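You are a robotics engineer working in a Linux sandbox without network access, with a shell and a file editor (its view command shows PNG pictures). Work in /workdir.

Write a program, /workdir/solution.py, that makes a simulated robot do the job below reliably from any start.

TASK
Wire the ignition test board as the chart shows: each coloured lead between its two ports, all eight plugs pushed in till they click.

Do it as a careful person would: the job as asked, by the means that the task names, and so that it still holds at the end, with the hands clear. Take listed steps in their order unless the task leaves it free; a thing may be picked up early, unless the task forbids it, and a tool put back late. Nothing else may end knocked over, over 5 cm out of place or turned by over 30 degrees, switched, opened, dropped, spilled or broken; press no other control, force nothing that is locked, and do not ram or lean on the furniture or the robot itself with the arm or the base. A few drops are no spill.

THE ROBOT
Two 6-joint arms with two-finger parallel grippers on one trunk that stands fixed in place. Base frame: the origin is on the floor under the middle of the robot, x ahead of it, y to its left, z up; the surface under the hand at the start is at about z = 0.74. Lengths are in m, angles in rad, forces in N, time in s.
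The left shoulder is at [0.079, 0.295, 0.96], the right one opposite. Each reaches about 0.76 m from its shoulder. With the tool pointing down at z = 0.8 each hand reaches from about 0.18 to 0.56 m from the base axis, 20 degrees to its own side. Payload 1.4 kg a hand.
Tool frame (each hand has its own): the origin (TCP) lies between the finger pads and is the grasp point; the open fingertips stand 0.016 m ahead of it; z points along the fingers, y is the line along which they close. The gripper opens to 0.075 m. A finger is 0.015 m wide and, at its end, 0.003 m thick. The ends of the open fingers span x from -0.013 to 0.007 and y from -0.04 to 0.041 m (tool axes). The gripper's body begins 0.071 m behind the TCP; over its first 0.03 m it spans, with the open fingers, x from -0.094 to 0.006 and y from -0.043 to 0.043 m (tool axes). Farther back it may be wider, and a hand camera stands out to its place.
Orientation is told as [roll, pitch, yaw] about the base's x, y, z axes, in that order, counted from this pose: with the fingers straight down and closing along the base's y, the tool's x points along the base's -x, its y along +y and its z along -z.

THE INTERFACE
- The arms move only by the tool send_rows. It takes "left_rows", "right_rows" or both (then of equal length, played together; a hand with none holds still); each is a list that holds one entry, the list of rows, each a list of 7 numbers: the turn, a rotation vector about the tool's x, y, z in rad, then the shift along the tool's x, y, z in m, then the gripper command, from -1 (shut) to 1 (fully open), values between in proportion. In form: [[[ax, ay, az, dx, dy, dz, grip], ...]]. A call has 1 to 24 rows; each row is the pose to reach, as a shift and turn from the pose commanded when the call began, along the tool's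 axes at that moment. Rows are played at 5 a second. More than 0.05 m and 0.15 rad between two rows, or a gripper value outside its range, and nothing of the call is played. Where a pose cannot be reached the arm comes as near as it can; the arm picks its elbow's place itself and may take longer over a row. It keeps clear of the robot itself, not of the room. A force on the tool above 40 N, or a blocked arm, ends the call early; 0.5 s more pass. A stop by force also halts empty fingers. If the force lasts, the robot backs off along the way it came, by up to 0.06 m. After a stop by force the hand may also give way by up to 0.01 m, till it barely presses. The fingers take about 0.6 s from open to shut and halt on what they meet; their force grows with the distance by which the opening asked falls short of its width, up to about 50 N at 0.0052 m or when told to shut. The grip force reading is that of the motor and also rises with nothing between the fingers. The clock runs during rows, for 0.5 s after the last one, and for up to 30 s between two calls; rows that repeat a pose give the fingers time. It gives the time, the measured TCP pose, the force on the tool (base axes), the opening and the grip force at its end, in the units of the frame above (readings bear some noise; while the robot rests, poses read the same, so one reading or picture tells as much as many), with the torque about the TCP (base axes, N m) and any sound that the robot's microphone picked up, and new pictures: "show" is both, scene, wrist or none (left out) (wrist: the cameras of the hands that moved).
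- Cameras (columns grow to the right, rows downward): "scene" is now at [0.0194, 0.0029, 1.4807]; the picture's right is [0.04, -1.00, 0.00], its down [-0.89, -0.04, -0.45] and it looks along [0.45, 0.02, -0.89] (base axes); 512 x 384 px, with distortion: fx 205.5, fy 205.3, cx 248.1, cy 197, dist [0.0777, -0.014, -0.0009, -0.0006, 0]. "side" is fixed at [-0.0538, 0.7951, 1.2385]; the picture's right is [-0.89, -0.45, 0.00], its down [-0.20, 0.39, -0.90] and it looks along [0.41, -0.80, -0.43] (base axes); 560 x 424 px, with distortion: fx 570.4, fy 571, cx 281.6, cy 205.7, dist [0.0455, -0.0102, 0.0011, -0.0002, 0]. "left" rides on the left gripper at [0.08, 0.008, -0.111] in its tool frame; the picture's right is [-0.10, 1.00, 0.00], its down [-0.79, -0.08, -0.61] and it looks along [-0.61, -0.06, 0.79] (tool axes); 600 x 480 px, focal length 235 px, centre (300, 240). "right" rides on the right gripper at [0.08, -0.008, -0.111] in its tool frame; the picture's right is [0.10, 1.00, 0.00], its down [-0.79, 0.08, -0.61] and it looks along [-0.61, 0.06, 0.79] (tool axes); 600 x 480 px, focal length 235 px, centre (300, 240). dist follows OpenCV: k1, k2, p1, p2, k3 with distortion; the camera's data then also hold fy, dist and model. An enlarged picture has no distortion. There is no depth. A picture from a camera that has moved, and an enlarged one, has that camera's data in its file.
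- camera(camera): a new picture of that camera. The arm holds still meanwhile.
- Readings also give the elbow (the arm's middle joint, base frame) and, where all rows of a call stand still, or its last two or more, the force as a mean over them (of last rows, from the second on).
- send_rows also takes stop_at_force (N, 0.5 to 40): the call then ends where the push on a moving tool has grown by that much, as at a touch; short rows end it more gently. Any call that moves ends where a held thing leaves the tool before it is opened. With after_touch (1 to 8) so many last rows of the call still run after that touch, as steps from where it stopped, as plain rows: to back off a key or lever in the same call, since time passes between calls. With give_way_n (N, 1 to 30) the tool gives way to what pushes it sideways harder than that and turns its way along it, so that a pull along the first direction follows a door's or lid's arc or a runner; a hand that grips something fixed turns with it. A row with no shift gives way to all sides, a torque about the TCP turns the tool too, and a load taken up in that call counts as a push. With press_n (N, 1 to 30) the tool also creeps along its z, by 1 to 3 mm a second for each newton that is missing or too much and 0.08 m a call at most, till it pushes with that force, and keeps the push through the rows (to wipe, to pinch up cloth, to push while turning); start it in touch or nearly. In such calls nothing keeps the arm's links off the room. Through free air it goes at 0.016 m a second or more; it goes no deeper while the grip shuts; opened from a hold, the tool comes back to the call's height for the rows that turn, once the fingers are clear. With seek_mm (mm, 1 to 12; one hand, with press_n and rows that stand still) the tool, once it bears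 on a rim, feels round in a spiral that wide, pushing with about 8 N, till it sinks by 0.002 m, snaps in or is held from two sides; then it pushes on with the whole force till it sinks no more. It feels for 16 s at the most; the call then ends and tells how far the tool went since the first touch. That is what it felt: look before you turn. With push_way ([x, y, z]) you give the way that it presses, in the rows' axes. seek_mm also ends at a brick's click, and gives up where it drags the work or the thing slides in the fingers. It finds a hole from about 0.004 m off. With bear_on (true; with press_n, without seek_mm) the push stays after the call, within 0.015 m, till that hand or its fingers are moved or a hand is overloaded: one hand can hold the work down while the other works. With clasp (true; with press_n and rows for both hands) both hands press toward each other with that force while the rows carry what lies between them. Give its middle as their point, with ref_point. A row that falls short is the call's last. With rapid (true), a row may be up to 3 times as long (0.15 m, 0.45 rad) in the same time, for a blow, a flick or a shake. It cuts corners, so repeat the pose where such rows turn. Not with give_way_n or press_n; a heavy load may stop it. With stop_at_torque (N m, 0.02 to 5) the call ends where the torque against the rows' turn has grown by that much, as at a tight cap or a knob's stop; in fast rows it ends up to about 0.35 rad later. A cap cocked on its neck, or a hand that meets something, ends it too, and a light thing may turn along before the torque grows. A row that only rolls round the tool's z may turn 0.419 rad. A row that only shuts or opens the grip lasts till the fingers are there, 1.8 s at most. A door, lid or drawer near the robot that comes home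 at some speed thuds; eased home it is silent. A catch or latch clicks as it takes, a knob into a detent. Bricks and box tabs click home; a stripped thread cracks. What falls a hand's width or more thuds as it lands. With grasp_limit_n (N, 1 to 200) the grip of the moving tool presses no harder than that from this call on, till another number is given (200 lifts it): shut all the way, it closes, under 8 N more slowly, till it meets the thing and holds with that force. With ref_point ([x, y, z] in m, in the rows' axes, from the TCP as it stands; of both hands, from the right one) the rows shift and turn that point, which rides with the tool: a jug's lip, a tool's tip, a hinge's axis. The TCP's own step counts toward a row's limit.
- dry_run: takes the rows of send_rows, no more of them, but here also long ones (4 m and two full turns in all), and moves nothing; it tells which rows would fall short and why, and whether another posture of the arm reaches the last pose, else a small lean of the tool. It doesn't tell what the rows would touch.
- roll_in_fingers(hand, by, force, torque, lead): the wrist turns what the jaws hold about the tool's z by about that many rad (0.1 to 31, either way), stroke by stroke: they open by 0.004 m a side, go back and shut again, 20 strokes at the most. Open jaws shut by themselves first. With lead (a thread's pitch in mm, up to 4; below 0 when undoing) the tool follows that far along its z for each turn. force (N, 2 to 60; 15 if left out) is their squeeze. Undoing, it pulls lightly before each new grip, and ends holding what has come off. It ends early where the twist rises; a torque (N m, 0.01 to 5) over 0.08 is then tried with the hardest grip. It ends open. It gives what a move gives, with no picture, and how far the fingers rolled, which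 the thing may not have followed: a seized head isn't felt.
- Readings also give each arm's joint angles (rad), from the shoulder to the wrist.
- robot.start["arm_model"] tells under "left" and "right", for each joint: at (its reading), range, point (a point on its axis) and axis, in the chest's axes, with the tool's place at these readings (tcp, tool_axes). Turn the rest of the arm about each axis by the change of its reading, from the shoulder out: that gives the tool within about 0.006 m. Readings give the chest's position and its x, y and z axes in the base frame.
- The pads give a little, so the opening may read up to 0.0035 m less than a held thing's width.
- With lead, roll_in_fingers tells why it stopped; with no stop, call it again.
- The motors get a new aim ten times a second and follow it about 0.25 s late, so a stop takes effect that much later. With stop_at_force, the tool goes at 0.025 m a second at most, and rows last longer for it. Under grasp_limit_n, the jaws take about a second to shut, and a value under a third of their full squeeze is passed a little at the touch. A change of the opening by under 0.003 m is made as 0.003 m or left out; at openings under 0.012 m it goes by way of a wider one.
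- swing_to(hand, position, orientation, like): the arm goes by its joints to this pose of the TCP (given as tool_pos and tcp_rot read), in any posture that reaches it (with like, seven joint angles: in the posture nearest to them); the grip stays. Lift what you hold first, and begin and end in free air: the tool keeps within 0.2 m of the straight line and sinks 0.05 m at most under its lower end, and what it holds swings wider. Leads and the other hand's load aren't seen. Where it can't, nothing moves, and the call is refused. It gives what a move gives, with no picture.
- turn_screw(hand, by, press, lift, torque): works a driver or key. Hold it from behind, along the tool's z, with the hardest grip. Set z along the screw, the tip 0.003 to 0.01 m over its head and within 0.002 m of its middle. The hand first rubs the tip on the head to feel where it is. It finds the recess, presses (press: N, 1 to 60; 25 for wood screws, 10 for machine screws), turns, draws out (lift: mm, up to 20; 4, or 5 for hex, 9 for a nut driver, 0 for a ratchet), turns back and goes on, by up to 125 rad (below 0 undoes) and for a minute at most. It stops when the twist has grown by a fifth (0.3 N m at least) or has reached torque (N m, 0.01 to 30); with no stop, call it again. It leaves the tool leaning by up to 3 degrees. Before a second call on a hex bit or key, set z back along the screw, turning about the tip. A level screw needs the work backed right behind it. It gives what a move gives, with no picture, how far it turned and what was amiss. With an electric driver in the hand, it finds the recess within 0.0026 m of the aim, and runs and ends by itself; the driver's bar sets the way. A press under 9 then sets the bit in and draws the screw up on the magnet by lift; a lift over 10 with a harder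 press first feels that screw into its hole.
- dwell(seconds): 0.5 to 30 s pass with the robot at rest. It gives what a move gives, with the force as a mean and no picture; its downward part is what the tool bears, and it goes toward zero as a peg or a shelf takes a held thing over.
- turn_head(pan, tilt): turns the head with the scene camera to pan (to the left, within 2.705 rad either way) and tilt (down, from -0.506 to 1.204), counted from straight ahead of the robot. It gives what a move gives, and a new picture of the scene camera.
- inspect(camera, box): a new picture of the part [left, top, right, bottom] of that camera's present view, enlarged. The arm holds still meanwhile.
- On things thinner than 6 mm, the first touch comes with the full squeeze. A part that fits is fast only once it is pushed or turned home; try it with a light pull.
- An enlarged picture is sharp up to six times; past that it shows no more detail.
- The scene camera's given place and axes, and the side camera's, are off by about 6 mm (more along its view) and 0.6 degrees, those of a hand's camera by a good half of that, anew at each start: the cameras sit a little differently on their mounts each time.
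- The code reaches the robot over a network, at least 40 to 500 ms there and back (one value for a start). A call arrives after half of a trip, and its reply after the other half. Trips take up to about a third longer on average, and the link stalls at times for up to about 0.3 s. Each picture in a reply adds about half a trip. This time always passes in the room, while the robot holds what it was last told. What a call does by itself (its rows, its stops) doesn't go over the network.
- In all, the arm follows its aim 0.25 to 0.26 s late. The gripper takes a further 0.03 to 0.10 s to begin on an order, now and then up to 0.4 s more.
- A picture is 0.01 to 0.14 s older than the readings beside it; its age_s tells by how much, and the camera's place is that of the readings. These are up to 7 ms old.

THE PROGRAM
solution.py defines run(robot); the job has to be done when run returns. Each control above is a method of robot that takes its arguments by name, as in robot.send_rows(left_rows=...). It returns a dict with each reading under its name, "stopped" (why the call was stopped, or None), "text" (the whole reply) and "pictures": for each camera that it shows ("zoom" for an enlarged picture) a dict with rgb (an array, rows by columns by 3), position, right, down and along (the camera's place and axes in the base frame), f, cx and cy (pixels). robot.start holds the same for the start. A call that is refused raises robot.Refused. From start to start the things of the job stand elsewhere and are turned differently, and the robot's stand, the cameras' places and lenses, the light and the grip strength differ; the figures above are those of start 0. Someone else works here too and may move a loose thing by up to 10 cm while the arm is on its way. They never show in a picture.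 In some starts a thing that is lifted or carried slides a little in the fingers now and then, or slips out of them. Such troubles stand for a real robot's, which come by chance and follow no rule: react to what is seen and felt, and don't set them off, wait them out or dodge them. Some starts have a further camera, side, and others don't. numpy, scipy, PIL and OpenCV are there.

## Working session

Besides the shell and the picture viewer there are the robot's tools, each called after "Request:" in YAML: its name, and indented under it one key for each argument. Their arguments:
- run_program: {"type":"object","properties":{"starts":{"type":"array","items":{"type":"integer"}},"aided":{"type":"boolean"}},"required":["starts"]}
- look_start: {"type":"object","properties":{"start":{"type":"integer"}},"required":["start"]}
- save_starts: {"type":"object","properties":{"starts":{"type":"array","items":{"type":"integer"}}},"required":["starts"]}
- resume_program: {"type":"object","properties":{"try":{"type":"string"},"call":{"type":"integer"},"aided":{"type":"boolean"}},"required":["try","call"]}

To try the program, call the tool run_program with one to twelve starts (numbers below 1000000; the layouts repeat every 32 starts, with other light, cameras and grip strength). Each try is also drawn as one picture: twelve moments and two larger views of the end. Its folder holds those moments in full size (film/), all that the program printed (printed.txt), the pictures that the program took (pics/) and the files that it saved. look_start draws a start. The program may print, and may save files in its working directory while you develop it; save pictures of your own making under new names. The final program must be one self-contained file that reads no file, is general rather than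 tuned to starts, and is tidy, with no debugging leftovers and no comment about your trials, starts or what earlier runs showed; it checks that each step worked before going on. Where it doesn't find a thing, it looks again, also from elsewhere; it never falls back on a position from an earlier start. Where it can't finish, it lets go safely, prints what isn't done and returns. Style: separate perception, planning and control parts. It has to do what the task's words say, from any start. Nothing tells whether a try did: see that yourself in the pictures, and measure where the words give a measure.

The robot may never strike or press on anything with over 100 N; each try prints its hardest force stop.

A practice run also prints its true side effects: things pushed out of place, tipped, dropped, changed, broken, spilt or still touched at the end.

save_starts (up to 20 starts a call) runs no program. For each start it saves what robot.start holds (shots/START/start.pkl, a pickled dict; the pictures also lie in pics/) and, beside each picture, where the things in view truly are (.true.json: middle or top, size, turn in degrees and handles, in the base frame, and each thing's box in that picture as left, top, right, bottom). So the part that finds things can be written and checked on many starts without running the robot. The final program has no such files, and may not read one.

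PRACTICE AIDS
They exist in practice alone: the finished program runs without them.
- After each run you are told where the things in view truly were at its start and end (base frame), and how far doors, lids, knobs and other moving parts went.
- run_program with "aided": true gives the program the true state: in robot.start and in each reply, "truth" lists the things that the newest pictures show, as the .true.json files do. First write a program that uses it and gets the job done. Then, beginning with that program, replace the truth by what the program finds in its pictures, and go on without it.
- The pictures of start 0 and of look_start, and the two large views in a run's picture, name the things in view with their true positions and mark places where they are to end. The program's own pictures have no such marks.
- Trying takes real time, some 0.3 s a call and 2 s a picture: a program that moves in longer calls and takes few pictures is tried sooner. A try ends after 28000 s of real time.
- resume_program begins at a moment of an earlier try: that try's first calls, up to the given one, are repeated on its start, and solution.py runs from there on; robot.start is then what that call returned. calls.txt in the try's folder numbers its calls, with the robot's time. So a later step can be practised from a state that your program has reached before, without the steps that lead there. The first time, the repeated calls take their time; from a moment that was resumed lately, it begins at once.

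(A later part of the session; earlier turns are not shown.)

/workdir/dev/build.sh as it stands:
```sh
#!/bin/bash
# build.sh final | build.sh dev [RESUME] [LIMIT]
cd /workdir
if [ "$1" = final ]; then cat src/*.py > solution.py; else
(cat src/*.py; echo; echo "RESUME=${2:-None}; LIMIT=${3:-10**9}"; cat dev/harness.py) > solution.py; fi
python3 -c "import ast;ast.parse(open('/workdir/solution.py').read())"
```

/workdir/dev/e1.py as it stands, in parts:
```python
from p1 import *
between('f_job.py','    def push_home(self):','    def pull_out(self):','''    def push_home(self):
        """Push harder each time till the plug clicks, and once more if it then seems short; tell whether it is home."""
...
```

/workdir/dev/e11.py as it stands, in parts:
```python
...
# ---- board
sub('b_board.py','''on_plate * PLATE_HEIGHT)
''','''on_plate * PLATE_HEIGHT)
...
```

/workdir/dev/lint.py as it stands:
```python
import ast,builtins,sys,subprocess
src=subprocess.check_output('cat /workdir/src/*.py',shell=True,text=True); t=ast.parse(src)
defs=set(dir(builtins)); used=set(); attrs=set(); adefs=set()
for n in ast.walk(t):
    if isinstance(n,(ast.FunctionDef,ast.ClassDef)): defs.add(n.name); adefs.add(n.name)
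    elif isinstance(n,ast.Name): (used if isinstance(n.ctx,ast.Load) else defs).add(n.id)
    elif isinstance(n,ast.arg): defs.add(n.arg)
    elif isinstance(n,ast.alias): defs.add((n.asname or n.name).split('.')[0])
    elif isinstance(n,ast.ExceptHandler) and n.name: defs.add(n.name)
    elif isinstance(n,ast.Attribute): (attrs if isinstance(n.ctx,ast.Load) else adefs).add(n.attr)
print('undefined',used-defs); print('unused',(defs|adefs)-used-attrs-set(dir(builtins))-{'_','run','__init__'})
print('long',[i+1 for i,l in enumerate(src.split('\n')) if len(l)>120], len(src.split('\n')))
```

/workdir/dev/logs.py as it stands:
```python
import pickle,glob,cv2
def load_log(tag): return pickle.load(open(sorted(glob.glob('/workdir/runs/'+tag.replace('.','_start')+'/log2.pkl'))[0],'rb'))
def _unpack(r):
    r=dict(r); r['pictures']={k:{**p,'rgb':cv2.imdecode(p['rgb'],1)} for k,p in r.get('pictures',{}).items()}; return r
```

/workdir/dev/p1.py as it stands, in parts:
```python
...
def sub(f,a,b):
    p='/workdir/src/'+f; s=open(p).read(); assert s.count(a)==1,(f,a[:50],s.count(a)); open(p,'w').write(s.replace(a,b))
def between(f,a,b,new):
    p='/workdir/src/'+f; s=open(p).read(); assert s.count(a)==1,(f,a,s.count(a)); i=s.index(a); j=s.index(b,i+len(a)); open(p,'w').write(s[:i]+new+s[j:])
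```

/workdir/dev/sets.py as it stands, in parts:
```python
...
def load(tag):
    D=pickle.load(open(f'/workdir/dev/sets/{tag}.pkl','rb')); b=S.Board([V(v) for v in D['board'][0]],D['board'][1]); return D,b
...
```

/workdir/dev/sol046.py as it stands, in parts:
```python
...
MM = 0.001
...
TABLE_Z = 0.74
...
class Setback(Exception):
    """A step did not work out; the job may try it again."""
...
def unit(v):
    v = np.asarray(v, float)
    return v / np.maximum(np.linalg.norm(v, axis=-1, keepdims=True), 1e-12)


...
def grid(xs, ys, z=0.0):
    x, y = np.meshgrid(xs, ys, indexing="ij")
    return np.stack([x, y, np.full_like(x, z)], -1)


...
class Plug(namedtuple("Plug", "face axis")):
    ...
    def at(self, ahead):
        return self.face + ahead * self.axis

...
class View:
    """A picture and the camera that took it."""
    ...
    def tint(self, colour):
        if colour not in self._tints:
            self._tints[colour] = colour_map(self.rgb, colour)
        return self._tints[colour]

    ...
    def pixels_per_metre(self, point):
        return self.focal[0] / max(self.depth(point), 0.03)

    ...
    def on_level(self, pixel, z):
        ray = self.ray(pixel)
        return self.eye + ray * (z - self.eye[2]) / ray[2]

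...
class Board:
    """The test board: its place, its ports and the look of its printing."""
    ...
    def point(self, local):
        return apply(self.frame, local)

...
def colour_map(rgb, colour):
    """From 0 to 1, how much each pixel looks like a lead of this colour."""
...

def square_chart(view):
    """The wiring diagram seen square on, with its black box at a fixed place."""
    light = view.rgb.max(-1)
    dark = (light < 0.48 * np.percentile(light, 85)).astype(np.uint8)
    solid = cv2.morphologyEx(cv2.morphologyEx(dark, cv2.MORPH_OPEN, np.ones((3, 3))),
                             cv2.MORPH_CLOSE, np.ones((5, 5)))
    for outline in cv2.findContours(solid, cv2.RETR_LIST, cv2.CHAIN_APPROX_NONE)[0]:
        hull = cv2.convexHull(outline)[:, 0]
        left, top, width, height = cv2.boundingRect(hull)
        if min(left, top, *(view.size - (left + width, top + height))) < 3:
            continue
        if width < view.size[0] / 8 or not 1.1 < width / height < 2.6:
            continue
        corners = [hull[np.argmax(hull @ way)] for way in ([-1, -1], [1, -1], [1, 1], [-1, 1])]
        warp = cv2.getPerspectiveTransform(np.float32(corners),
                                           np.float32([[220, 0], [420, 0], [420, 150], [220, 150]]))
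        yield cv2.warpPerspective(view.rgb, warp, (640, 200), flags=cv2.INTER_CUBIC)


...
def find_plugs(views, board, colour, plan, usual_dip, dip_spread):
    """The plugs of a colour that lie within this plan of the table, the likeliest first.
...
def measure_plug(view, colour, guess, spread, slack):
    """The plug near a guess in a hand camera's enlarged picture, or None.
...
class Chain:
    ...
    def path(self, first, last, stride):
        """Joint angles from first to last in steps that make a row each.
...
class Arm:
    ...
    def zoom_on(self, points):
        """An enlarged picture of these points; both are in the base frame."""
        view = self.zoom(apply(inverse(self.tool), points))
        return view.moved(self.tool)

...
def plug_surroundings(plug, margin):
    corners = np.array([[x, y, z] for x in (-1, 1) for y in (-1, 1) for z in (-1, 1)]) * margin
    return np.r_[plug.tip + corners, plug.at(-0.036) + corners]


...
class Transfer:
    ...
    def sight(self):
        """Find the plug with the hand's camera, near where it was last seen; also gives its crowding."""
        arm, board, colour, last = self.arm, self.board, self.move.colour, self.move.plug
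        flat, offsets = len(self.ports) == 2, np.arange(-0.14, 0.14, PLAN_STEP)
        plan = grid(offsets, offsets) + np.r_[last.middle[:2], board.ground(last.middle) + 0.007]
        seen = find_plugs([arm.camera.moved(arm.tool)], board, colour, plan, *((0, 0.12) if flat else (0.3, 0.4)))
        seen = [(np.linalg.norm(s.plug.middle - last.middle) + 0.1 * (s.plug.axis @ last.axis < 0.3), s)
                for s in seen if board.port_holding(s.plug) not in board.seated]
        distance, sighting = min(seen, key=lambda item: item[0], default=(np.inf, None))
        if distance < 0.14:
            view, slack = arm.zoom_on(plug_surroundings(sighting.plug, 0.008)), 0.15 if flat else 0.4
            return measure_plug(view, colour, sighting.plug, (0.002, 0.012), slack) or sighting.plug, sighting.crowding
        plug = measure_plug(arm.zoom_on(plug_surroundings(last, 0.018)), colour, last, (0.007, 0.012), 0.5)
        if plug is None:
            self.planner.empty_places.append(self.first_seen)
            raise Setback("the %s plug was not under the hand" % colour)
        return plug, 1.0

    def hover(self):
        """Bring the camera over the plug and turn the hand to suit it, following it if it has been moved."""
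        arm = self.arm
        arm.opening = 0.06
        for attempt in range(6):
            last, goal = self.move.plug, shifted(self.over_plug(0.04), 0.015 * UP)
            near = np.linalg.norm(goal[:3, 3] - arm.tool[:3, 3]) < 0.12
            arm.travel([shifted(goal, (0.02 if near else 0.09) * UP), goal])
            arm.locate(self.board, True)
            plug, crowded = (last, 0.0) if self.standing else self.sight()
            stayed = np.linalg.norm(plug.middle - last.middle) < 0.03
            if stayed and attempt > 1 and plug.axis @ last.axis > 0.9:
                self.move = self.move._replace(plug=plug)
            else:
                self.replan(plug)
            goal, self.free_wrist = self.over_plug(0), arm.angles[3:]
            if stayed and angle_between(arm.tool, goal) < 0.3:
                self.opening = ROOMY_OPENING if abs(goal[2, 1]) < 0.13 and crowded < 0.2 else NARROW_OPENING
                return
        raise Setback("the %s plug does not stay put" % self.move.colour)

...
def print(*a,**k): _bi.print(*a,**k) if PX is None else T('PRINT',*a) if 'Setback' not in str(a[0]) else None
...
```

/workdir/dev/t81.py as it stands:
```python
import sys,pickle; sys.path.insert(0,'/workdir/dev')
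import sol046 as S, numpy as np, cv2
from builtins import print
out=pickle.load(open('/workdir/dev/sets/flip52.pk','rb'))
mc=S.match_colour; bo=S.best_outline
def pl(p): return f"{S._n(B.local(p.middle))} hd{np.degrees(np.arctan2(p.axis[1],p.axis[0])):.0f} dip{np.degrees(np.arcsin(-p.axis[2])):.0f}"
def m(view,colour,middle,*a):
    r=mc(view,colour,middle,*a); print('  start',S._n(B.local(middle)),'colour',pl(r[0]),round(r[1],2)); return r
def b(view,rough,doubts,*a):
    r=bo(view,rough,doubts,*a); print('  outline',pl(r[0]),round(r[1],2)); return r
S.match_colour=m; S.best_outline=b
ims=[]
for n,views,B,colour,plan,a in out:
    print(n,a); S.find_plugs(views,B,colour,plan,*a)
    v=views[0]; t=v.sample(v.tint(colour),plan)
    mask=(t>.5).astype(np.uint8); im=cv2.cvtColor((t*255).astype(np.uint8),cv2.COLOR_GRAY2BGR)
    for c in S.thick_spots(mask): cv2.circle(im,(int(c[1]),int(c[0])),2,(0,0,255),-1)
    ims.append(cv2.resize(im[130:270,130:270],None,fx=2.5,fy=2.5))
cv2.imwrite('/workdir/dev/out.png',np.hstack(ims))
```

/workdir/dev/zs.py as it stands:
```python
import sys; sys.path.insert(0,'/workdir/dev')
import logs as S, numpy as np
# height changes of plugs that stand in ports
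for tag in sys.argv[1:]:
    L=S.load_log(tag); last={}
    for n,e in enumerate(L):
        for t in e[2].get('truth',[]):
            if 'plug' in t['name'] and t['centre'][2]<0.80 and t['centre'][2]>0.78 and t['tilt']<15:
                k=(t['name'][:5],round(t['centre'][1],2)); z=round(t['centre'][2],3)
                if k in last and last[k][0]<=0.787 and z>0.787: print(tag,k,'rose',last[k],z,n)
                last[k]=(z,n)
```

```bash
cd /workdir/dev; cat > e2.py <<'E'
from p1 import *
sub('b_board.py','''            self._tints[colour] = colour_map(self.rgb, colour)
''','''            scale = self.pixels_per_metre(self.on_level(self.size / 2, TABLE_Z))
            self._tints[colour] = without_glare(colour_map(self.rgb, colour), self.grey, 5 * MM * scale)
''')
sub('b_board.py','''def square_chart(view):''','''def without_glare(tint, grey, width):
    """Fill in the pale streaks, up to so many pixels wide, that the light leaves on coloured things."""
    kernel = np.ones((2 * int(width / 2 + 0.5) + 1,) * 2)
    glaring = grey >= cv2.dilate(cv2.GaussianBlur(grey, (0, 0), 0.7) * (tint > 0.9), kernel) - 10
    return np.where(glaring, cv2.morphologyEx(tint, cv2.MORPH_CLOSE, kernel), tint)


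def square_chart(view):''')
between('f_job.py','        if distance < 0.14:\n','    def hover(self):','''        if distance < 0.14:
            view, slack = arm.zoom_on(plug_surroundings(sighting.plug, 0.008)), 0.15 if flat else 0.4
            plug = measure_plug(view, colour, sighting.plug, (0.002, 0.012), slack)
            if plug is not None:
                return plug, sighting.crowding
        plug = measure_plug(arm.zoom_on(plug_surroundings(last, 0.018)), colour, last, (0.007, 0.012), 0.5)
        if plug is None and distance >= 0.14:
            self.planner.empty_places.append(self.first_seen)
            raise Setback("the %s plug was not under the hand" % colour)
        return plug or sighting.plug, 1.0

''')
E
python3 e2.py; cd ..; cat src/*.py > dev/sol047.py
sed -i 's/import sol046 as S/import sol046, sol047 as S/; s/^    print(n,a); /    views=[S.View(dict(rgb=v.rgb,position=v.eye,right=v.pose[:3,0],down=v.pose[:3,1],along=v.pose[:3,2],f=v.focal[0],cx=v.centre[0],cy=v.centre[1])) for v in views]; print(n,a); /; s/S\._n/sol046._n/g' dev/t81.py; python3 dev/t81.py
cat > dev/t83.py <<'E'
import sys,pickle,glob; sys.path.insert(0,'/workdir/dev')
import sol046 as A, sol047 as Bm, numpy as np, cv2
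from builtins import print
from multiprocessing import Pool
def V(S,p): return S.View(dict(p,rgb=cv2.imdecode(p['rgb'],1)))
def one(f):
    D=pickle.load(open(f,'rb')); out=[]
    b=Bm.Board([V(Bm,v) for v in D['board'][0]],D['board'][1])
    plan=b.point(Bm.grid(np.arange(-.27,.04,Bm.PLAN_STEP),np.arange(-.35,.35,Bm.PLAN_STEP),.007-.04))
    for d in D['head'][::2]:
        vs={S:[V(S,v) for v in d['views']] for S in (A,Bm)}
        for c in Bm.COLOURS:
            op=[p for p,w in d['wires'].items() if w==c and p not in d['seated']]
            if not op: continue
            tr=[t for t in d['truth'] if t['name'].startswith(c) and t['tilt']>20]
            R={S:S.find_plugs(vs[S],b,c,plan,0 if len(op)==2 else .2,.1) for S in (A,Bm)}
            row=[]
            for S in (A,Bm):
                lying=[s for s in R[S] if all(np.linalg.norm(np.cross(b.ports[p]+.012*S.UP-s.plug.middle,S.unit(s.plug.middle-vs[S][0].eye)))>.02 for p in d['seated'])]
                err=[min([np.linalg.norm(s.plug.at(-.006)-t['at']) for s in lying[:len(op)]]+[.099]) for t in tr]
                row.append((np.round(np.array(err)*1e3,1).tolist(),len(lying),[round(float(s.score),2) for s in lying]))
            out.append((f[-10:-4],d['n'],c,*row))
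    return out
if __name__=='__main__':
    R=sum(Pool(2).map(one,sorted(glob.glob('/workdir/dev/sets/040*.pkl')),1),[])
    for k in (3,4): e=np.concatenate([r[k][0] for r in R]); print(len(e),np.percentile(e,[50,90,99]),(e>10).sum(),'count',sum(r[k][1] for r in R),'score',np.mean(sum([r[k][2] for r in R],[])))
    for r in R:
        if r[3][1]!=r[4][1] or r[3][0] and np.abs(np.subtract(r[3][0],r[4][0])).max()>3: print(r)
E
time python3 dev/t83.py
```

```text
417 (0.3, 0.4)
  start [-149.0 47.9 -29.0] colour [-150.5 49.1 -30.3] hd127 dip18 0.93
  outline [-150.8 49.7 -34.6] hd126 dip4 0.8
420 (0.3, 0.4)
  start [-153.1 44.5 -29.0] colour [-153.4 47.3 -30.6] hd111 dip18 0.95
  outline [-148.3 51.1 -36.7] hd117 dip7 0.72
  start [-49.3 -60.9 -29.0] colour [-52.9 -61.6 -25.6] hd-13 dip35 0.71
  outline [-44.3 -62.7 -29.9] hd-84 dip23 0.32
423 (0.3, 0.4)
  start [-148.9 47.6 -29.0] colour [-150.5 49.1 -30.6] hd126 dip19 0.93
  outline [-150.9 49.9 -33.5] hd125 dip15 0.79
504 (0.3, 0.4)
  start [-150.4 47.4 -29.0] colour [-151.3 48.9 -30.1] hd125 dip18 0.93
  outline [-151.5 49.7 -31.1] hd123 dip19 0.86
410 [2.4 3.3 6.3] 0 count 424 score 0.9328301886792453
410 [2.4 3.3 6.3] 0 count 424 score 0.9336084905660377
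real	1m27.555s
user	2m44.694s
sys	0m3.562s
```

```bash
cd /workdir; python3 dev/lint.py; dev/build.sh dev None 1200; cp solution.py dev/sol047.py
```

```text
undefined set()
unused set()
long [] 1956
```

Request:
run_program:
  starts: [52,68,72,73,75,80,82,85,87,91,93,94]
  aided: true

```text
start 52: the program ran to its end; ended at 445 s after 324 calls; force stops 0; side effects: none; picture: runs/047_start52/film.png
truly, at the start (base frame, m): red lead middle [0.359, 0.101, 0.742]; red bullet plug middle [0.363, 0.3, 0.746], turned 7.0 degrees; red bullet plug middle [0.354, -0.098, 0.746], turned 178.0 degrees; white lead middle [0.385, 0.065, 0.742]; white bullet plug middle [0.388, 0.224, 0.746], turned 177.0 degrees; white bullet plug middle [0.383, -0.094, 0.746], turned 6.0 degrees; yellow lead middle [0.429, 0.108, 0.742]; yellow bullet plug middle [0.439, 0.307, 0.746], turned 175.0 degrees; yellow bullet plug middle [0.42, -0.091, 0.746], turned 157.0 degrees; green lead middle [0.448, -0.016, 0.742]; green bullet plug middle [0.436, 0.143, 0.746], turned 5.0 degrees; green bullet plug middle [0.459, -0.174, 0.746], turned 16.0 degrees; thrust washer middle [0.382, 0.4, 0.748], turned 90.0 degrees; case dowel middle [0.44, 0.4, 0.754], turned 90.0 degrees; thrust washer middle [0.382, 0.45, 0.748], turned 90.0 degrees; shift drum middle [0.5, 0.445, 0.791], turned 90.0 degrees
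truly, at the end (base frame, m): red lead middle [0.547, 0.19, 0.885]; red bullet plug middle [0.533, 0.103, 0.786], turned -79.0 degrees; white lead middle [0.543, 0.169, 0.874]; white bullet plug middle [0.533, 0.141, 0.786], turned -26.0 degrees; yellow lead middle [0.55, -0.056, 0.883]; yellow bullet plug middle [0.533, 0.027, 0.786], turned -101.0 degrees; yellow bullet plug middle [0.533, -0.157, 0.786], turned 18.0 degrees; green lead middle [0.54, -0.045, 0.876]; green bullet plug middle [0.533, -0.011, 0.786], turned -164.0 degrees; green bullet plug middle [0.533, -0.08, 0.786], turned 17.0 degrees; shift drum middle [0.5, 0.445, 0.791], turned 90.0 degrees; thrust washer middle [0.382, 0.45, 0.748], turned 90.0 degrees; thrust washer middle [0.382, 0.4, 0.748], turned 90.0 degrees; blue work t-shirt middle [0.519, -0.357, 0.783], its own corners (two of the hem, then the upper outer ends) [[0.635, -0.391, 0.742], [0.565, -0.249, 0.742], [0.514, -0.279, 0.749], [0.543, -0.399, 0.741]], the middle of its top edge [0.451, -0.253, 0.745], 12% lying open; countershaft middle [0.55, 0.395, 0.795], turned 90.0 degrees; main shaft middle [0.6, 0.445, 0.803], turned 90.0 degrees
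seated 8 calls 325 setbacks 0 rests 1

start 68: the program ran to its end; ended at 491 s after 394 calls; force stops 0; side effects: none; picture: runs/047_start68/film.png
truly, at the start (base frame, m): red lead middle [0.332, -0.077, 0.742]; red bullet plug middle [0.335, 0.122, 0.746], turned 8.0 degrees; red bullet plug middle [0.329, -0.276, 0.746], turned 178.0 degrees; white lead middle [0.389, 0.016, 0.742]; white bullet plug middle [0.371, 0.174, 0.746], turned -175.0 degrees; white bullet plug middle [0.405, -0.142, 0.746], turned 180.0 degrees; yellow lead middle [0.424, -0.015, 0.742]; yellow bullet plug middle [0.445, 0.183, 0.746], turned 169.0 degrees; yellow bullet plug middle [0.401, -0.213, 0.746], turned 170.0 degrees; green lead middle [0.447, -0.048, 0.742]; green bullet plug middle [0.452, 0.111, 0.746], turned 0.0 degrees; green bullet plug middle [0.442, -0.207, 0.746], turned 13.0 degrees; thrust washer middle [0.382, 0.3, 0.748], turned 90.0 degrees; case dowel middle [0.44, 0.3, 0.754], turned 90.0 degrees; thrust washer middle [0.382, 0.35, 0.748], turned 90.0 degrees; case dowel middle [0.44, 0.35, 0.754], turned 90.0 degrees
truly, at the end (base frame, m): red lead middle [0.549, 0.087, 0.884]; red bullet plug middle [0.533, 0.188, 0.786], turned 178.0 degrees; red bullet plug middle [0.533, 0.003, 0.786], turned -77.0 degrees; white lead middle [0.542, 0.068, 0.873]; white bullet plug middle [0.533, 0.112, 0.786], turned 180.0 degrees; white bullet plug middle [0.533, 0.041, 0.786], turned -52.0 degrees; yellow lead middle [0.55, -0.158, 0.882]; yellow bullet plug middle [0.533, -0.073, 0.786], turned -101.0 degrees; yellow bullet plug middle [0.533, -0.257, 0.786], turned -2.0 degrees; green lead middle [0.544, -0.137, 0.874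]; green bullet plug middle [0.533, -0.111, 0.786], turned -104.0 degrees; green bullet plug middle [0.533, -0.18, 0.786], turned 4.0 degrees; blue work t-shirt middle [0.518, -0.457, 0.783], its own corners (two of the hem, then the upper outer ends) [[0.635, -0.491, 0.742], [0.565, -0.35, 0.742], [0.514, -0.379, 0.749], [0.543, -0.499, 0.741]], the middle of its top edge [0.451, -0.353, 0.745], 12% lying open; purple marked gear middle [0.37, 0.56, 0.748], turned 90.0 degrees; shift drum middle [0.5, 0.345, 0.791], turned 90.0 degrees; thrust washer middle [0.382, 0.3, 0.748], turned 90.0 degrees
seated 8 calls 395 setbacks 0 rests 3

start 72: the program ran to its end; ended at 772 s after 578 calls; force stops 1, the hardest at 40 N; side effects: none; picture: runs/047_start72/film.png
truly, at the start (base frame, m): red lead middle [0.238, 0.089, 0.743]; red bullet plug middle [0.272, 0.285, 0.746], turned 169.0 degrees; red bullet plug middle [0.226, -0.108, 0.746], turned 5.0 degrees; white lead middle [0.242, 0.067, 0.746]; white bullet plug middle [0.22, 0.223, 0.746], turned -167.0 degrees; white bullet plug middle [0.24, -0.091, 0.746], turned -3.0 degrees; yellow lead middle [0.283, 0.042, 0.742]; yellow bullet plug middle [0.291, 0.241, 0.746], turned 172.0 degrees; yellow bullet plug middle [0.274, -0.156, 0.746], turned 172.0 degrees; green lead middle [0.334, 0.022, 0.742]; green bullet plug middle [0.338, 0.181, 0.746], turned 0.0 degrees; green bullet plug middle [0.331, -0.137, 0.746], turned 10.0 degrees; countershaft middle [0.45, 0.395, 0.795], turned 90.0 degrees; case dowel middle [0.34, 0.4, 0.754], turned 90.0 degrees; thrust washer middle [0.282, 0.4, 0.748], turned 90.0 degrees; shift drum middle [0.4, 0.445, 0.791], turned 90.0 degrees
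truly, at the end (base frame, m): red lead middle [0.455, 0.188, 0.881]; red bullet plug middle [0.433, 0.288, 0.786], turned 179.0 degrees; red bullet plug middle [0.433, 0.103, 0.786], turned -101.0 degrees; white lead middle [0.443, 0.166, 0.871]; white bullet plug middle [0.433, 0.212, 0.786], turned -54.0 degrees; white bullet plug middle [0.433, 0.141, 0.786], turned -152.0 degrees; yellow lead middle [0.468, -0.055, 0.872]; yellow bullet plug middle [0.433, 0.027, 0.786], turned -131.0 degrees; yellow bullet plug middle [0.433, -0.157, 0.786], turned 27.0 degrees; green lead middle [0.445, -0.031, 0.871]; green bullet plug middle [0.433, -0.011, 0.786], turned -80.0 degrees; green bullet plug middle [0.433, -0.08, 0.786], turned 39.0 degrees; shift drum middle [0.4, 0.445, 0.791], turned 90.0 degrees; blue work t-shirt middle [0.419, -0.357, 0.783], its own corners (two of the hem, then the upper outer ends) [[0.535, -0.391, 0.742], [0.465, -0.249, 0.742], [0.414, -0.279, 0.749], [0.443, -0.399, 0.741]], the middle of its top edge [0.351, -0.253, 0.745], 12% lying open; countershaft middle [0.45, 0.395, 0.795], turned 90.0 degrees; case dowel middle [0.34, 0.45, 0.754], turned 90.0 degrees
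seated 8 calls 579 setbacks 3 rests 3

start 73: the program ran to its end; ended at 738 s after 440 calls; force stops 0; side effects: none; picture: runs/047_start73/film.png
truly, at the start (base frame, m): red lead middle [0.336, 0.005, 0.742]; red bullet plug middle [0.326, 0.204, 0.746], turned 11.0 degrees; red bullet plug middle [0.345, -0.194, 0.746], turned -178.0 degrees; white lead middle [0.384, 0.009, 0.744]; white bullet plug middle [0.383, 0.166, 0.746], turned 171.0 degrees; white bullet plug middle [0.423, -0.143, 0.746], turned 27.0 degrees; yellow lead middle [0.398, -0.081, 0.742]; yellow bullet plug middle [0.421, 0.116, 0.746], turned 7.0 degrees; yellow bullet plug middle [0.386, -0.279, 0.746], turned 5.0 degrees; green lead middle [0.452, -0.043, 0.742]; green bullet plug middle [0.456, 0.116, 0.746], turned 0.0 degrees; green bullet plug middle [0.449, -0.202, 0.746], turned 13.0 degrees; thrust washer middle [0.382, 0.3, 0.748], turned 90.0 degrees; case dowel middle [0.44, 0.3, 0.754], turned 90.0 degrees; thrust washer middle [0.382, 0.35, 0.748], turned 90.0 degrees; countershaft middle [0.55, 0.295, 0.795], turned 90.0 degrees
truly, at the end (base frame, m): red lead middle [0.545, 0.088, 0.885]; red bullet plug middle [0.533, 0.188, 0.786], turned 177.0 degrees; red bullet plug middle [0.533, 0.003, 0.786], turned -79.0 degrees; white lead middle [0.542, 0.065, 0.871]; white bullet plug middle [0.533, 0.112, 0.786], turned -157.0 degrees; white bullet plug middle [0.533, 0.041, 0.786], turned -123.0 degrees; yellow lead middle [0.55, -0.157, 0.883]; yellow bullet plug middle [0.533, -0.073, 0.786], turned -101.0 degrees; yellow bullet plug middle [0.533, -0.257, 0.786], turned 0.0 degrees; green lead middle [0.545, -0.136, 0.873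]; green bullet plug middle [0.533, -0.111, 0.786], turned -117.0 degrees; green bullet plug middle [0.533, -0.18, 0.786], turned 20.0 degrees; purple marked gear middle [0.37, 0.56, 0.748], turned 90.0 degrees; thrust washer middle [0.382, 0.35, 0.748], turned 90.0 degrees; shift drum middle [0.5, 0.345, 0.791], turned 90.0 degrees; case dowel middle [0.44, 0.35, 0.754], turned 90.0 degrees
seated 8 calls 441 setbacks 0 rests 3

start 75: the program ran to its end; ended at 557 s after 445 calls; force stops 0; side effects: none; picture: runs/047_start75/film.png
truly, at the start (base frame, m): red lead middle [0.285, 0.042, 0.742]; red bullet plug middle [0.296, 0.241, 0.746], turned 5.0 degrees; red bullet plug middle [0.274, -0.157, 0.746], turned 176.0 degrees; white lead middle [0.343, 0.102, 0.742]; white bullet plug middle [0.343, 0.26, 0.746], turned 178.0 degrees; white bullet plug middle [0.344, -0.057, 0.746], turned 9.0 degrees; yellow lead middle [0.384, 0.021, 0.742]; yellow bullet plug middle [0.375, 0.217, 0.746], turned 175.0 degrees; yellow bullet plug middle [0.427, -0.172, 0.746], turned -171.0 degrees; green lead middle [0.396, 0.018, 0.746]; green bullet plug middle [0.416, 0.175, 0.746], turned 176.0 degrees; green bullet plug middle [0.35, -0.134, 0.746], turned -18.0 degrees; blue work t-shirt middle [0.468, -0.357, 0.783], its own corners (two of the hem, then the upper outer ends) [[0.585, -0.391, 0.742], [0.515, -0.25, 0.742], [0.464, -0.279, 0.749], [0.493, -0.399, 0.741]], the middle of its top edge [0.401, -0.253, 0.745], 12% lying open; thrust washer middle [0.332, 0.4, 0.748], turned 90.0 degrees; case dowel middle [0.39, 0.4, 0.754], turned 90.0 degrees; countershaft middle [0.5, 0.395, 0.795], turned 90.0 degrees
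truly, at the end (base frame, m): red lead middle [0.492, 0.187, 0.885]; red bullet plug middle [0.483, 0.288, 0.786], turned 179.0 degrees; red bullet plug middle [0.483, 0.103, 0.786], turned -126.0 degrees; white lead middle [0.488, 0.163, 0.872]; white bullet plug middle [0.483, 0.212, 0.787], turned 179.0 degrees; white bullet plug middle [0.483, 0.141, 0.786], turned -63.0 degrees; yellow lead middle [0.506, -0.057, 0.878]; yellow bullet plug middle [0.483, 0.027, 0.786], turned -88.0 degrees; yellow bullet plug middle [0.483, -0.157, 0.786], turned -4.0 degrees; green lead middle [0.492, -0.04, 0.874]; green bullet plug middle [0.483, -0.011, 0.786], turned -100.0 degrees; green bullet plug middle [0.483, -0.08, 0.786], turned -55.0 degrees; shift drum middle [0.45, 0.445, 0.791], turned 90.0 degrees; case dowel middle [0.39, 0.45, 0.754], turned 90.0 degrees; countershaft middle [0.5, 0.395, 0.795], turned 90.0 degrees; thrust washer middle [0.332, 0.45, 0.748], turned 90.0 degrees
seated 8 calls 446 setbacks 0 rests 2

start 80: the program ran to its end; ended at 530 s after 440 calls; force stops 0; side effects: none; picture: runs/047_start80/film.png
truly, at the start (base frame, m): red lead middle [0.306, 0.036, 0.742]; red bullet plug middle [0.297, 0.235, 0.746], turned 11.0 degrees; red bullet plug middle [0.315, -0.163, 0.746], turned -178.0 degrees; white lead middle [0.336, 0.093, 0.742]; white bullet plug middle [0.336, 0.252, 0.746], turned 178.0 degrees; white bullet plug middle [0.336, -0.066, 0.746], turned 7.0 degrees; yellow lead middle [0.374, 0.092, 0.742]; yellow bullet plug middle [0.375, 0.291, 0.746], turned 177.0 degrees; yellow bullet plug middle [0.373, -0.107, 0.746], turned 161.0 degrees; green lead middle [0.407, 0.031, 0.742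]; green bullet plug middle [0.405, 0.19, 0.746], turned 2.0 degrees; green bullet plug middle [0.41, -0.128, 0.746], turned 12.0 degrees; thrust washer middle [0.332, 0.4, 0.748], turned 90.0 degrees; case dowel middle [0.39, 0.4, 0.754], turned 90.0 degrees; countershaft middle [0.5, 0.395, 0.795], turned 90.0 degrees; thrust washer middle [0.332, 0.45, 0.748], turned 90.0 degrees
truly, at the end (base frame, m): red lead middle [0.488, 0.193, 0.886]; red bullet plug middle [0.483, 0.288, 0.786], turned 177.0 degrees; red bullet plug middle [0.483, 0.103, 0.786], turned -60.0 degrees; white lead middle [0.492, 0.165, 0.872]; white bullet plug middle [0.483, 0.212, 0.786], turned 176.0 degrees; white bullet plug middle [0.483, 0.141, 0.786], turned -92.0 degrees; yellow lead middle [0.498, -0.056, 0.883]; yellow bullet plug middle [0.483, 0.027, 0.786], turned -56.0 degrees; yellow bullet plug middle [0.483, -0.157, 0.786], turned 3.0 degrees; green lead middle [0.489, -0.04, 0.875]; green bullet plug middle [0.483, -0.011, 0.786], turned -84.0 degrees; green bullet plug middle [0.483, -0.08, 0.786], turned 19.0 degrees; shift drum middle [0.45, 0.445, 0.791], turned 90.0 degrees; case dowel middle [0.39, 0.45, 0.754], turned 90.0 degrees; thrust washer middle [0.332, 0.45, 0.748], turned 90.0 degrees; case dowel middle [0.39, 0.4, 0.754], turned 90.0 degrees
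seated 8 calls 441 setbacks 0 rests 2

start 82: the program ran to its end; ended at 492 s after 381 calls; force stops 0; side effects: none; picture: runs/047_start82/film.png
truly, at the start (base frame, m): red lead middle [0.304, 0.023, 0.742]; red bullet plug middle [0.304, 0.222, 0.746], turned 8.0 degrees; red bullet plug middle [0.303, -0.176, 0.746], turned 179.0 degrees; white lead middle [0.34, 0.01, 0.742]; white bullet plug middle [0.341, 0.169, 0.746], turned 178.0 degrees; white bullet plug middle [0.34, -0.149, 0.746], turned 7.0 degrees; yellow lead middle [0.371, 0.054, 0.742]; yellow bullet plug middle [0.373, 0.253, 0.746], turned 177.0 degrees; yellow bullet plug middle [0.369, -0.145, 0.746], turned 160.0 degrees; green lead middle [0.414, -0.035, 0.742]; green bullet plug middle [0.411, 0.124, 0.746], turned 2.0 degrees; green bullet plug middle [0.418, -0.194, 0.746], turned 13.0 degrees; thrust washer middle [0.332, 0.35, 0.748], turned 90.0 degrees; case dowel middle [0.39, 0.35, 0.754], turned 90.0 degrees; countershaft middle [0.5, 0.345, 0.795], turned 90.0 degrees; blue work t-shirt middle [0.468, -0.407, 0.783], its own corners (two of the hem, then the upper outer ends) [[0.585, -0.441, 0.742], [0.515, -0.3, 0.742], [0.464, -0.329, 0.749], [0.493, -0.449, 0.741]], the middle of its top edge [0.401, -0.303, 0.745], 12% lying open
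truly, at the end (base frame, m): red lead middle [0.486, 0.143, 0.886]; red bullet plug middle [0.483, 0.238, 0.786], turned -157.0 degrees; red bullet plug middle [0.483, 0.053, 0.786], turned -76.0 degrees; white lead middle [0.489, 0.12, 0.874]; white bullet plug middle [0.483, 0.162, 0.786], turned -176.0 degrees; white bullet plug middle [0.483, 0.091, 0.786], turned -41.0 degrees; yellow lead middle [0.502, -0.112, 0.882]; yellow bullet plug middle [0.483, -0.023, 0.786], turned -142.0 degrees; yellow bullet plug middle [0.483, -0.207, 0.786], turned -3.0 degrees; green lead middle [0.499, -0.088, 0.872]; green bullet plug middle [0.483, -0.061, 0.786], turned -105.0 degrees; green bullet plug middle [0.483, -0.13, 0.786], turned -22.0 degrees; shift drum middle [0.45, 0.395, 0.791], turned 90.0 degrees; blue work t-shirt middle [0.468, -0.407, 0.783], its own corners (two of the hem, then the upper outer ends) [[0.585, -0.441, 0.742], [0.515, -0.3, 0.742], [0.464, -0.329, 0.749], [0.493, -0.449, 0.741]], the middle of its top edge [0.401, -0.303, 0.745], 12% lying open; thrust washer middle [0.332, 0.4, 0.748], turned 90.0 degrees; case dowel middle [0.39, 0.35, 0.754], turned 90.0 degrees
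seated 8 calls 382 setbacks 0 rests 2

start 85: the program ran to its end; ended at 534 s after 436 calls; force stops 0; side effects: none; picture: runs/047_start85/film.png
truly, at the start (base frame, m): red lead middle [0.256, 0.038, 0.742]; red bullet plug middle [0.251, 0.237, 0.746], turned 10.0 degrees; red bullet plug middle [0.26, -0.161, 0.746], turned -180.0 degrees; white lead middle [0.285, 0.115, 0.742]; white bullet plug middle [0.292, 0.273, 0.746], turned 176.0 degrees; white bullet plug middle [0.278, -0.044, 0.746], turned 5.0 degrees; yellow lead middle [0.323, 0.043, 0.742]; yellow bullet plug middle [0.328, 0.242, 0.746], turned 176.0 degrees; yellow bullet plug middle [0.318, -0.156, 0.746], turned 159.0 degrees; green lead middle [0.361, 0.071, 0.742]; green bullet plug middle [0.362, 0.23, 0.746], turned 1.0 degrees; green bullet plug middle [0.36, -0.088, 0.746], turned 11.0 degrees; countershaft middle [0.45, 0.395, 0.795], turned 90.0 degrees; case dowel middle [0.34, 0.4, 0.754], turned 90.0 degrees; thrust washer middle [0.282, 0.4, 0.748], turned 90.0 degrees; shift drum middle [0.4, 0.445, 0.791], turned 90.0 degrees
truly, at the end (base frame, m): red lead middle [0.459, 0.191, 0.881]; red bullet plug middle [0.433, 0.288, 0.786], turned 168.0 degrees; red bullet plug middle [0.433, 0.103, 0.786], turned -34.0 degrees; white lead middle [0.446, 0.162, 0.871]; white bullet plug middle [0.433, 0.212, 0.786], turned 141.0 degrees; white bullet plug middle [0.433, 0.141, 0.786], turned -43.0 degrees; yellow lead middle [0.455, -0.054, 0.881]; yellow bullet plug middle [0.433, 0.027, 0.786], turned -124.0 degrees; yellow bullet plug middle [0.433, -0.157, 0.786], turned 39.0 degrees; green lead middle [0.447, -0.033, 0.872]; green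 bullet plug middle [0.433, -0.011, 0.786], turned -95.0 degrees; green bullet plug middle [0.433, -0.08, 0.786], turned 30.0 degrees; shift drum middle [0.4, 0.445, 0.791], turned 90.0 degrees; countershaft middle [0.45, 0.395, 0.795], turned 90.0 degrees; blue work t-shirt middle [0.418, -0.357, 0.783], its own corners (two of the hem, then the upper outer ends) [[0.535, -0.391, 0.742], [0.465, -0.25, 0.742], [0.414, -0.279, 0.749], [0.443, -0.399, 0.741]], the middle of its top edge [0.351, -0.253, 0.745], 12% lying open; case dowel middle [0.34, 0.45, 0.754], turned 90.0 degrees
seated 8 calls 437 setbacks 2 rests 4

start 87: the program ran to its end; ended at 553 s after 429 calls; force stops 0; side effects: none; picture: runs/047_start87/film.png
truly, at the start (base frame, m): red lead middle [0.339, 0.101, 0.742]; red bullet plug middle [0.333, 0.3, 0.746], turned 11.0 degrees; red bullet plug middle [0.345, -0.098, 0.746], turned -179.0 degrees; white lead middle [0.377, 0.153, 0.743]; white bullet plug middle [0.357, 0.31, 0.746], turned -174.0 degrees; white bullet plug middle [0.406, -0.003, 0.746], turned 13.0 degrees; yellow lead middle [0.404, 0.188, 0.744]; yellow bullet plug middle [0.43, 0.384, 0.746], turned -178.0 degrees; yellow bullet plug middle [0.363, -0.007, 0.746], turned -5.0 degrees; green lead middle [0.451, 0.075, 0.742]; green bullet plug middle [0.454, 0.234, 0.746], turned 0.0 degrees; green bullet plug middle [0.449, -0.084, 0.746], turned 11.0 degrees; blue work t-shirt middle [0.518, -0.307, 0.783], its own corners (two of the hem, then the upper outer ends) [[0.635, -0.341, 0.742], [0.565, -0.2, 0.742], [0.514, -0.229, 0.749], [0.543, -0.349, 0.741]], the middle of its top edge [0.451, -0.203, 0.745], 12% lying open; thrust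 washer middle [0.382, 0.45, 0.748], turned 90.0 degrees; case dowel middle [0.44, 0.45, 0.754], turned 90.0 degrees; thrust washer middle [0.382, 0.5, 0.748], turned 90.0 degrees
truly, at the end (base frame, m): red lead middle [0.548, 0.241, 0.885]; red bullet plug middle [0.533, 0.338, 0.786], turned 178.0 degrees; red bullet plug middle [0.533, 0.153, 0.786], turned -68.0 degrees; white lead middle [0.543, 0.22, 0.873]; white bullet plug middle [0.533, 0.262, 0.786], turned -158.0 degrees; white bullet plug middle [0.533, 0.191, 0.786], turned -68.0 degrees; yellow lead middle [0.511, 0.011, 0.831]; yellow bullet plug middle [0.533, -0.107, 0.786], turned -93.0 degrees; yellow bullet plug middle [0.533, 0.077, 0.786], turned -33.0 degrees; green lead middle [0.543, 0.013, 0.873]; green bullet plug middle [0.533, 0.039, 0.786], turned -89.0 degrees; green bullet plug middle [0.533, -0.03, 0.786], turned -34.0 degrees; shift drum middle [0.5, 0.495, 0.791], turned 90.0 degrees; thrust washer middle [0.382, 0.45, 0.748], turned 90.0 degrees; thrust washer middle [0.382, 0.5, 0.748], turned 90.0 degrees; case dowel middle [0.44, 0.45, 0.754], turned 90.0 degrees
seated 8 calls 430 setbacks 0 rests 4

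start 91: the program ran to its end; ended at 532 s after 402 calls; force stops 0; side effects: none; picture: runs/047_start91/film.png
truly, at the start (base frame, m): red lead middle [0.34, 0.007, 0.742]; red bullet plug middle [0.334, 0.206, 0.746], turned 10.0 degrees; red bullet plug middle [0.346, -0.192, 0.746], turned -179.0 degrees; white lead middle [0.382, 0.004, 0.742]; white bullet plug middle [0.38, 0.162, 0.746], turned 179.0 degrees; white bullet plug middle [0.384, -0.156, 0.746], turned 8.0 degrees; yellow lead middle [0.444, 0.062, 0.742]; yellow bullet plug middle [0.462, 0.26, 0.746], turned 173.0 degrees; yellow bullet plug middle [0.427, -0.137, 0.746], turned 155.0 degrees; green lead middle [0.457, -0.045, 0.742]; green bullet plug middle [0.461, 0.114, 0.746], turned 0.0 degrees; green bullet plug middle [0.454, -0.204, 0.746], turned 11.0 degrees; thrust washer middle [0.382, 0.35, 0.748], turned 90.0 degrees; case dowel middle [0.44, 0.35, 0.754], turned 90.0 degrees; blue work t-shirt middle [0.519, -0.407, 0.783], its own corners (two of the hem, then the upper outer ends) [[0.635, -0.441, 0.742], [0.565, -0.299, 0.742], [0.514, -0.329, 0.749], [0.543, -0.449, 0.741]], the middle of its top edge [0.451, -0.303, 0.745], 12% lying open; thrust washer middle [0.382, 0.4, 0.748], turned 90.0 degrees
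truly, at the end (base frame, m): red lead middle [0.548, 0.138, 0.884]; red bullet plug middle [0.533, 0.238, 0.786], turned 177.0 degrees; red bullet plug middle [0.533, 0.053, 0.786], turned -81.0 degrees; white lead middle [0.543, 0.12, 0.874]; white bullet plug middle [0.533, 0.162, 0.786], turned -179.0 degrees; white bullet plug middle [0.533, 0.091, 0.786], turned -34.0 degrees; yellow lead middle [0.548, -0.107, 0.883]; yellow bullet plug middle [0.533, -0.023, 0.786], turned -103.0 degrees; yellow bullet plug middle [0.533, -0.207, 0.786], turned 18.0 degrees; green lead middle [0.544, -0.085, 0.873]; green bullet plug middle [0.533, -0.061, 0.786], turned -106.0 degrees; green bullet plug middle [0.533, -0.13, 0.786], turned 8.0 degrees; shift drum middle [0.5, 0.395, 0.791], turned 90.0 degrees; thrust washer middle [0.382, 0.4, 0.748], turned 90.0 degrees; case dowel middle [0.44, 0.4, 0.754], turned 90.0 degrees; thrust washer middle [0.382, 0.35, 0.748], turned 90.0 degrees
seated 8 calls 403 setbacks 0 rests 3

start 93: the program ran to its end; ended at 528 s after 424 calls; force stops 0; side effects: none; picture: runs/047_start93/film.png
truly, at the start (base frame, m): red lead middle [0.347, 0.073, 0.742]; red bullet plug middle [0.344, 0.272, 0.746], turned 9.0 degrees; red bullet plug middle [0.348, -0.126, 0.746], turned 180.0 degrees; white lead middle [0.386, 0.055, 0.742]; white bullet plug middle [0.387, 0.214, 0.746], turned 178.0 degrees; white bullet plug middle [0.385, -0.104, 0.746], turned 7.0 degrees; yellow lead middle [0.427, 0.041, 0.742]; yellow bullet plug middle [0.429, 0.24, 0.746], turned 177.0 degrees; yellow bullet plug middle [0.426, -0.158, 0.746], turned 160.0 degrees; green lead middle [0.464, 0.021, 0.742]; green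 bullet plug middle [0.463, 0.18, 0.746], turned 2.0 degrees; green bullet plug middle [0.466, -0.138, 0.746], turned 12.0 degrees; thrust washer middle [0.382, 0.4, 0.748], turned 90.0 degrees; case dowel middle [0.44, 0.4, 0.754], turned 90.0 degrees; thrust washer middle [0.382, 0.45, 0.748], turned 90.0 degrees; countershaft middle [0.55, 0.395, 0.795], turned 90.0 degrees
truly, at the end (base frame, m): red lead middle [0.543, 0.194, 0.886]; red bullet plug middle [0.533, 0.288, 0.786], turned 173.0 degrees; red bullet plug middle [0.533, 0.103, 0.786], turned -57.0 degrees; white lead middle [0.542, 0.166, 0.873]; white bullet plug middle [0.533, 0.212, 0.786], turned 171.0 degrees; white bullet plug middle [0.533, 0.141, 0.786], turned -4.0 degrees; yellow lead middle [0.548, -0.056, 0.883]; yellow bullet plug middle [0.533, 0.027, 0.786], turned -101.0 degrees; yellow bullet plug middle [0.533, -0.157, 0.786], turned -3.0 degrees; green lead middle [0.543, -0.037, 0.874]; green bullet plug middle [0.533, -0.011, 0.786], turned -135.0 degrees; green bullet plug middle [0.533, -0.08, 0.786], turned 31.0 degrees; shift drum middle [0.5, 0.445, 0.791], turned 90.0 degrees; thrust washer middle [0.382, 0.45, 0.748], turned 90.0 degrees; thrust washer middle [0.382, 0.4, 0.748], turned 90.0 degrees; case dowel middle [0.44, 0.4, 0.754], turned 90.0 degrees
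seated 8 calls 425 setbacks 0 rests 2

start 94: the program ran to its end; ended at 489 s after 392 calls; force stops 0; side effects: none; picture: runs/047_start94/film.png
truly, at the start (base frame, m): red lead middle [0.35, 0.12, 0.742]; red bullet plug middle [0.364, 0.318, 0.746], turned 4.0 degrees; red bullet plug middle [0.336, -0.079, 0.746], turned 175.0 degrees; white lead middle [0.44, 0.177, 0.742]; white bullet plug middle [0.441, 0.336, 0.746], turned 178.0 degrees; white bullet plug middle [0.441, 0.018, 0.746], turned 6.0 degrees; yellow lead middle [0.415, 0.06, 0.742]; yellow bullet plug middle [0.42, 0.259, 0.746], turned 176.0 degrees; yellow bullet plug middle [0.411, -0.139, 0.746], turned 158.0 degrees; green lead middle [0.462, 0.056, 0.742]; green bullet plug middle [0.464, 0.215, 0.746], turned 0.0 degrees; green bullet plug middle [0.46, -0.103, 0.746], turned 11.0 degrees; thrust washer middle [0.382, 0.4, 0.748], turned 90.0 degrees; case dowel middle [0.44, 0.4, 0.754], turned 90.0 degrees; thrust washer middle [0.382, 0.45, 0.748], turned 90.0 degrees; case dowel middle [0.44, 0.45, 0.754], turned 90.0 degrees
truly, at the end (base frame, m): red lead middle [0.545, 0.19, 0.885]; red bullet plug middle [0.533, 0.288, 0.786], turned -178.0 degrees; red bullet plug middle [0.533, 0.103, 0.786], turned -67.0 degrees; white lead middle [0.536, 0.165, 0.873]; white bullet plug middle [0.533, 0.212, 0.786], turned 159.0 degrees; white bullet plug middle [0.533, 0.141, 0.786], turned 18.0 degrees; yellow lead middle [0.548, -0.057, 0.883]; yellow bullet plug middle [0.533, 0.027, 0.786], turned -102.0 degrees; yellow bullet plug middle [0.533, -0.157, 0.786], turned 1.0 degrees; green lead middle [0.543, -0.037, 0.874]; green bullet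 plug middle [0.533, -0.011, 0.786], turned -145.0 degrees; green bullet plug middle [0.533, -0.08, 0.786], turned 38.0 degrees; thrust washer middle [0.382, 0.45, 0.748], turned 90.0 degrees; shift drum middle [0.5, 0.445, 0.791], turned 90.0 degrees; thrust washer middle [0.382, 0.4, 0.748], turned 90.0 degrees; case dowel middle [0.44, 0.45, 0.754], turned 90.0 degrees
seated 8 calls 393 setbacks 0 rests 2
```

```bash
cd /workdir; python3 dev/tr.py 047 | grep -E "SB:|F40|blocked|leant" | cut -c1-230; cat runs/047_*/trace.txt runs/046_*/trace.txt | grep TXT | sed 's/^ *[0-9]* TXT //; s/[0-9.]\+/N/g' | sort | uniq -c | sort -rn | cut -c1-260 | head -12; cat runs/047_*/trace.txt | grep -c "plug None"; python3 dev/zs.py 047.52 047.72 047.85 047.87
```

```text
72 10 rgD (-101,-197)h-90 33/-0:h-91d0 @25[13,5,L33] F8>6 F22>10x3 [18,6,L31] no26 F26s>11t4x5 [18,6,L31] F0 no24>-28x4 SB:badly_in_the_hand REST(-159,-178) F0>-7t56x179
72 188 lrA (-164,211)h76 199:F40!
72 203 rgD (-170,-196)h-125 33/-0:h-124d4!(1,0,5,L35) 28/-0:h-124d4!(1,1,6,L31) 15/-6:h-124d6!(2,1,9,L18) SB:round_the_green_plug
73 105 rgD (-83,-162)h-91 28/6:h-92d1 @119[11,4,L27] F8>1t4 F8>0 F8>4 F22>10 [11,3,L24] 165:blocked F26>10t4 [10,2,L21] 169:blocked F28>10 [11,2,L23]
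85 362 ry4 (-121,60)h122 31/-12:h125d-2 SB:not_hold_a_plug REST(-181,25) 374:slip P:While_clearing_off:_the
    175 ['heard: snap']
      3 ['stopped in row N (right hand): the arm was blocked; the commanded pose is now the measured one']
      1 ['stopped in row N (right hand): the held thing left the tool; the commanded pose is now the measured one']
      1 ['stopped in row N (left hand): the force on the tool passed its limit at N N (the readings are from after the stop); the commanded pose is now the measured one']
      1 ['stopped in row N (left hand): the arm was blocked; the commanded pose is now the measured one']
      1 ['right hand out of reach, approached as far as the arm can: row N (row N: joint N at its end (N is at the shoulder); short by N m and N rad)']
      1 ['heard: snap', 'stopped in row N (right hand): the force on the tool passed its limit at N N (the readings are from after the stop); the commanded pose is now the measured one']
1
```

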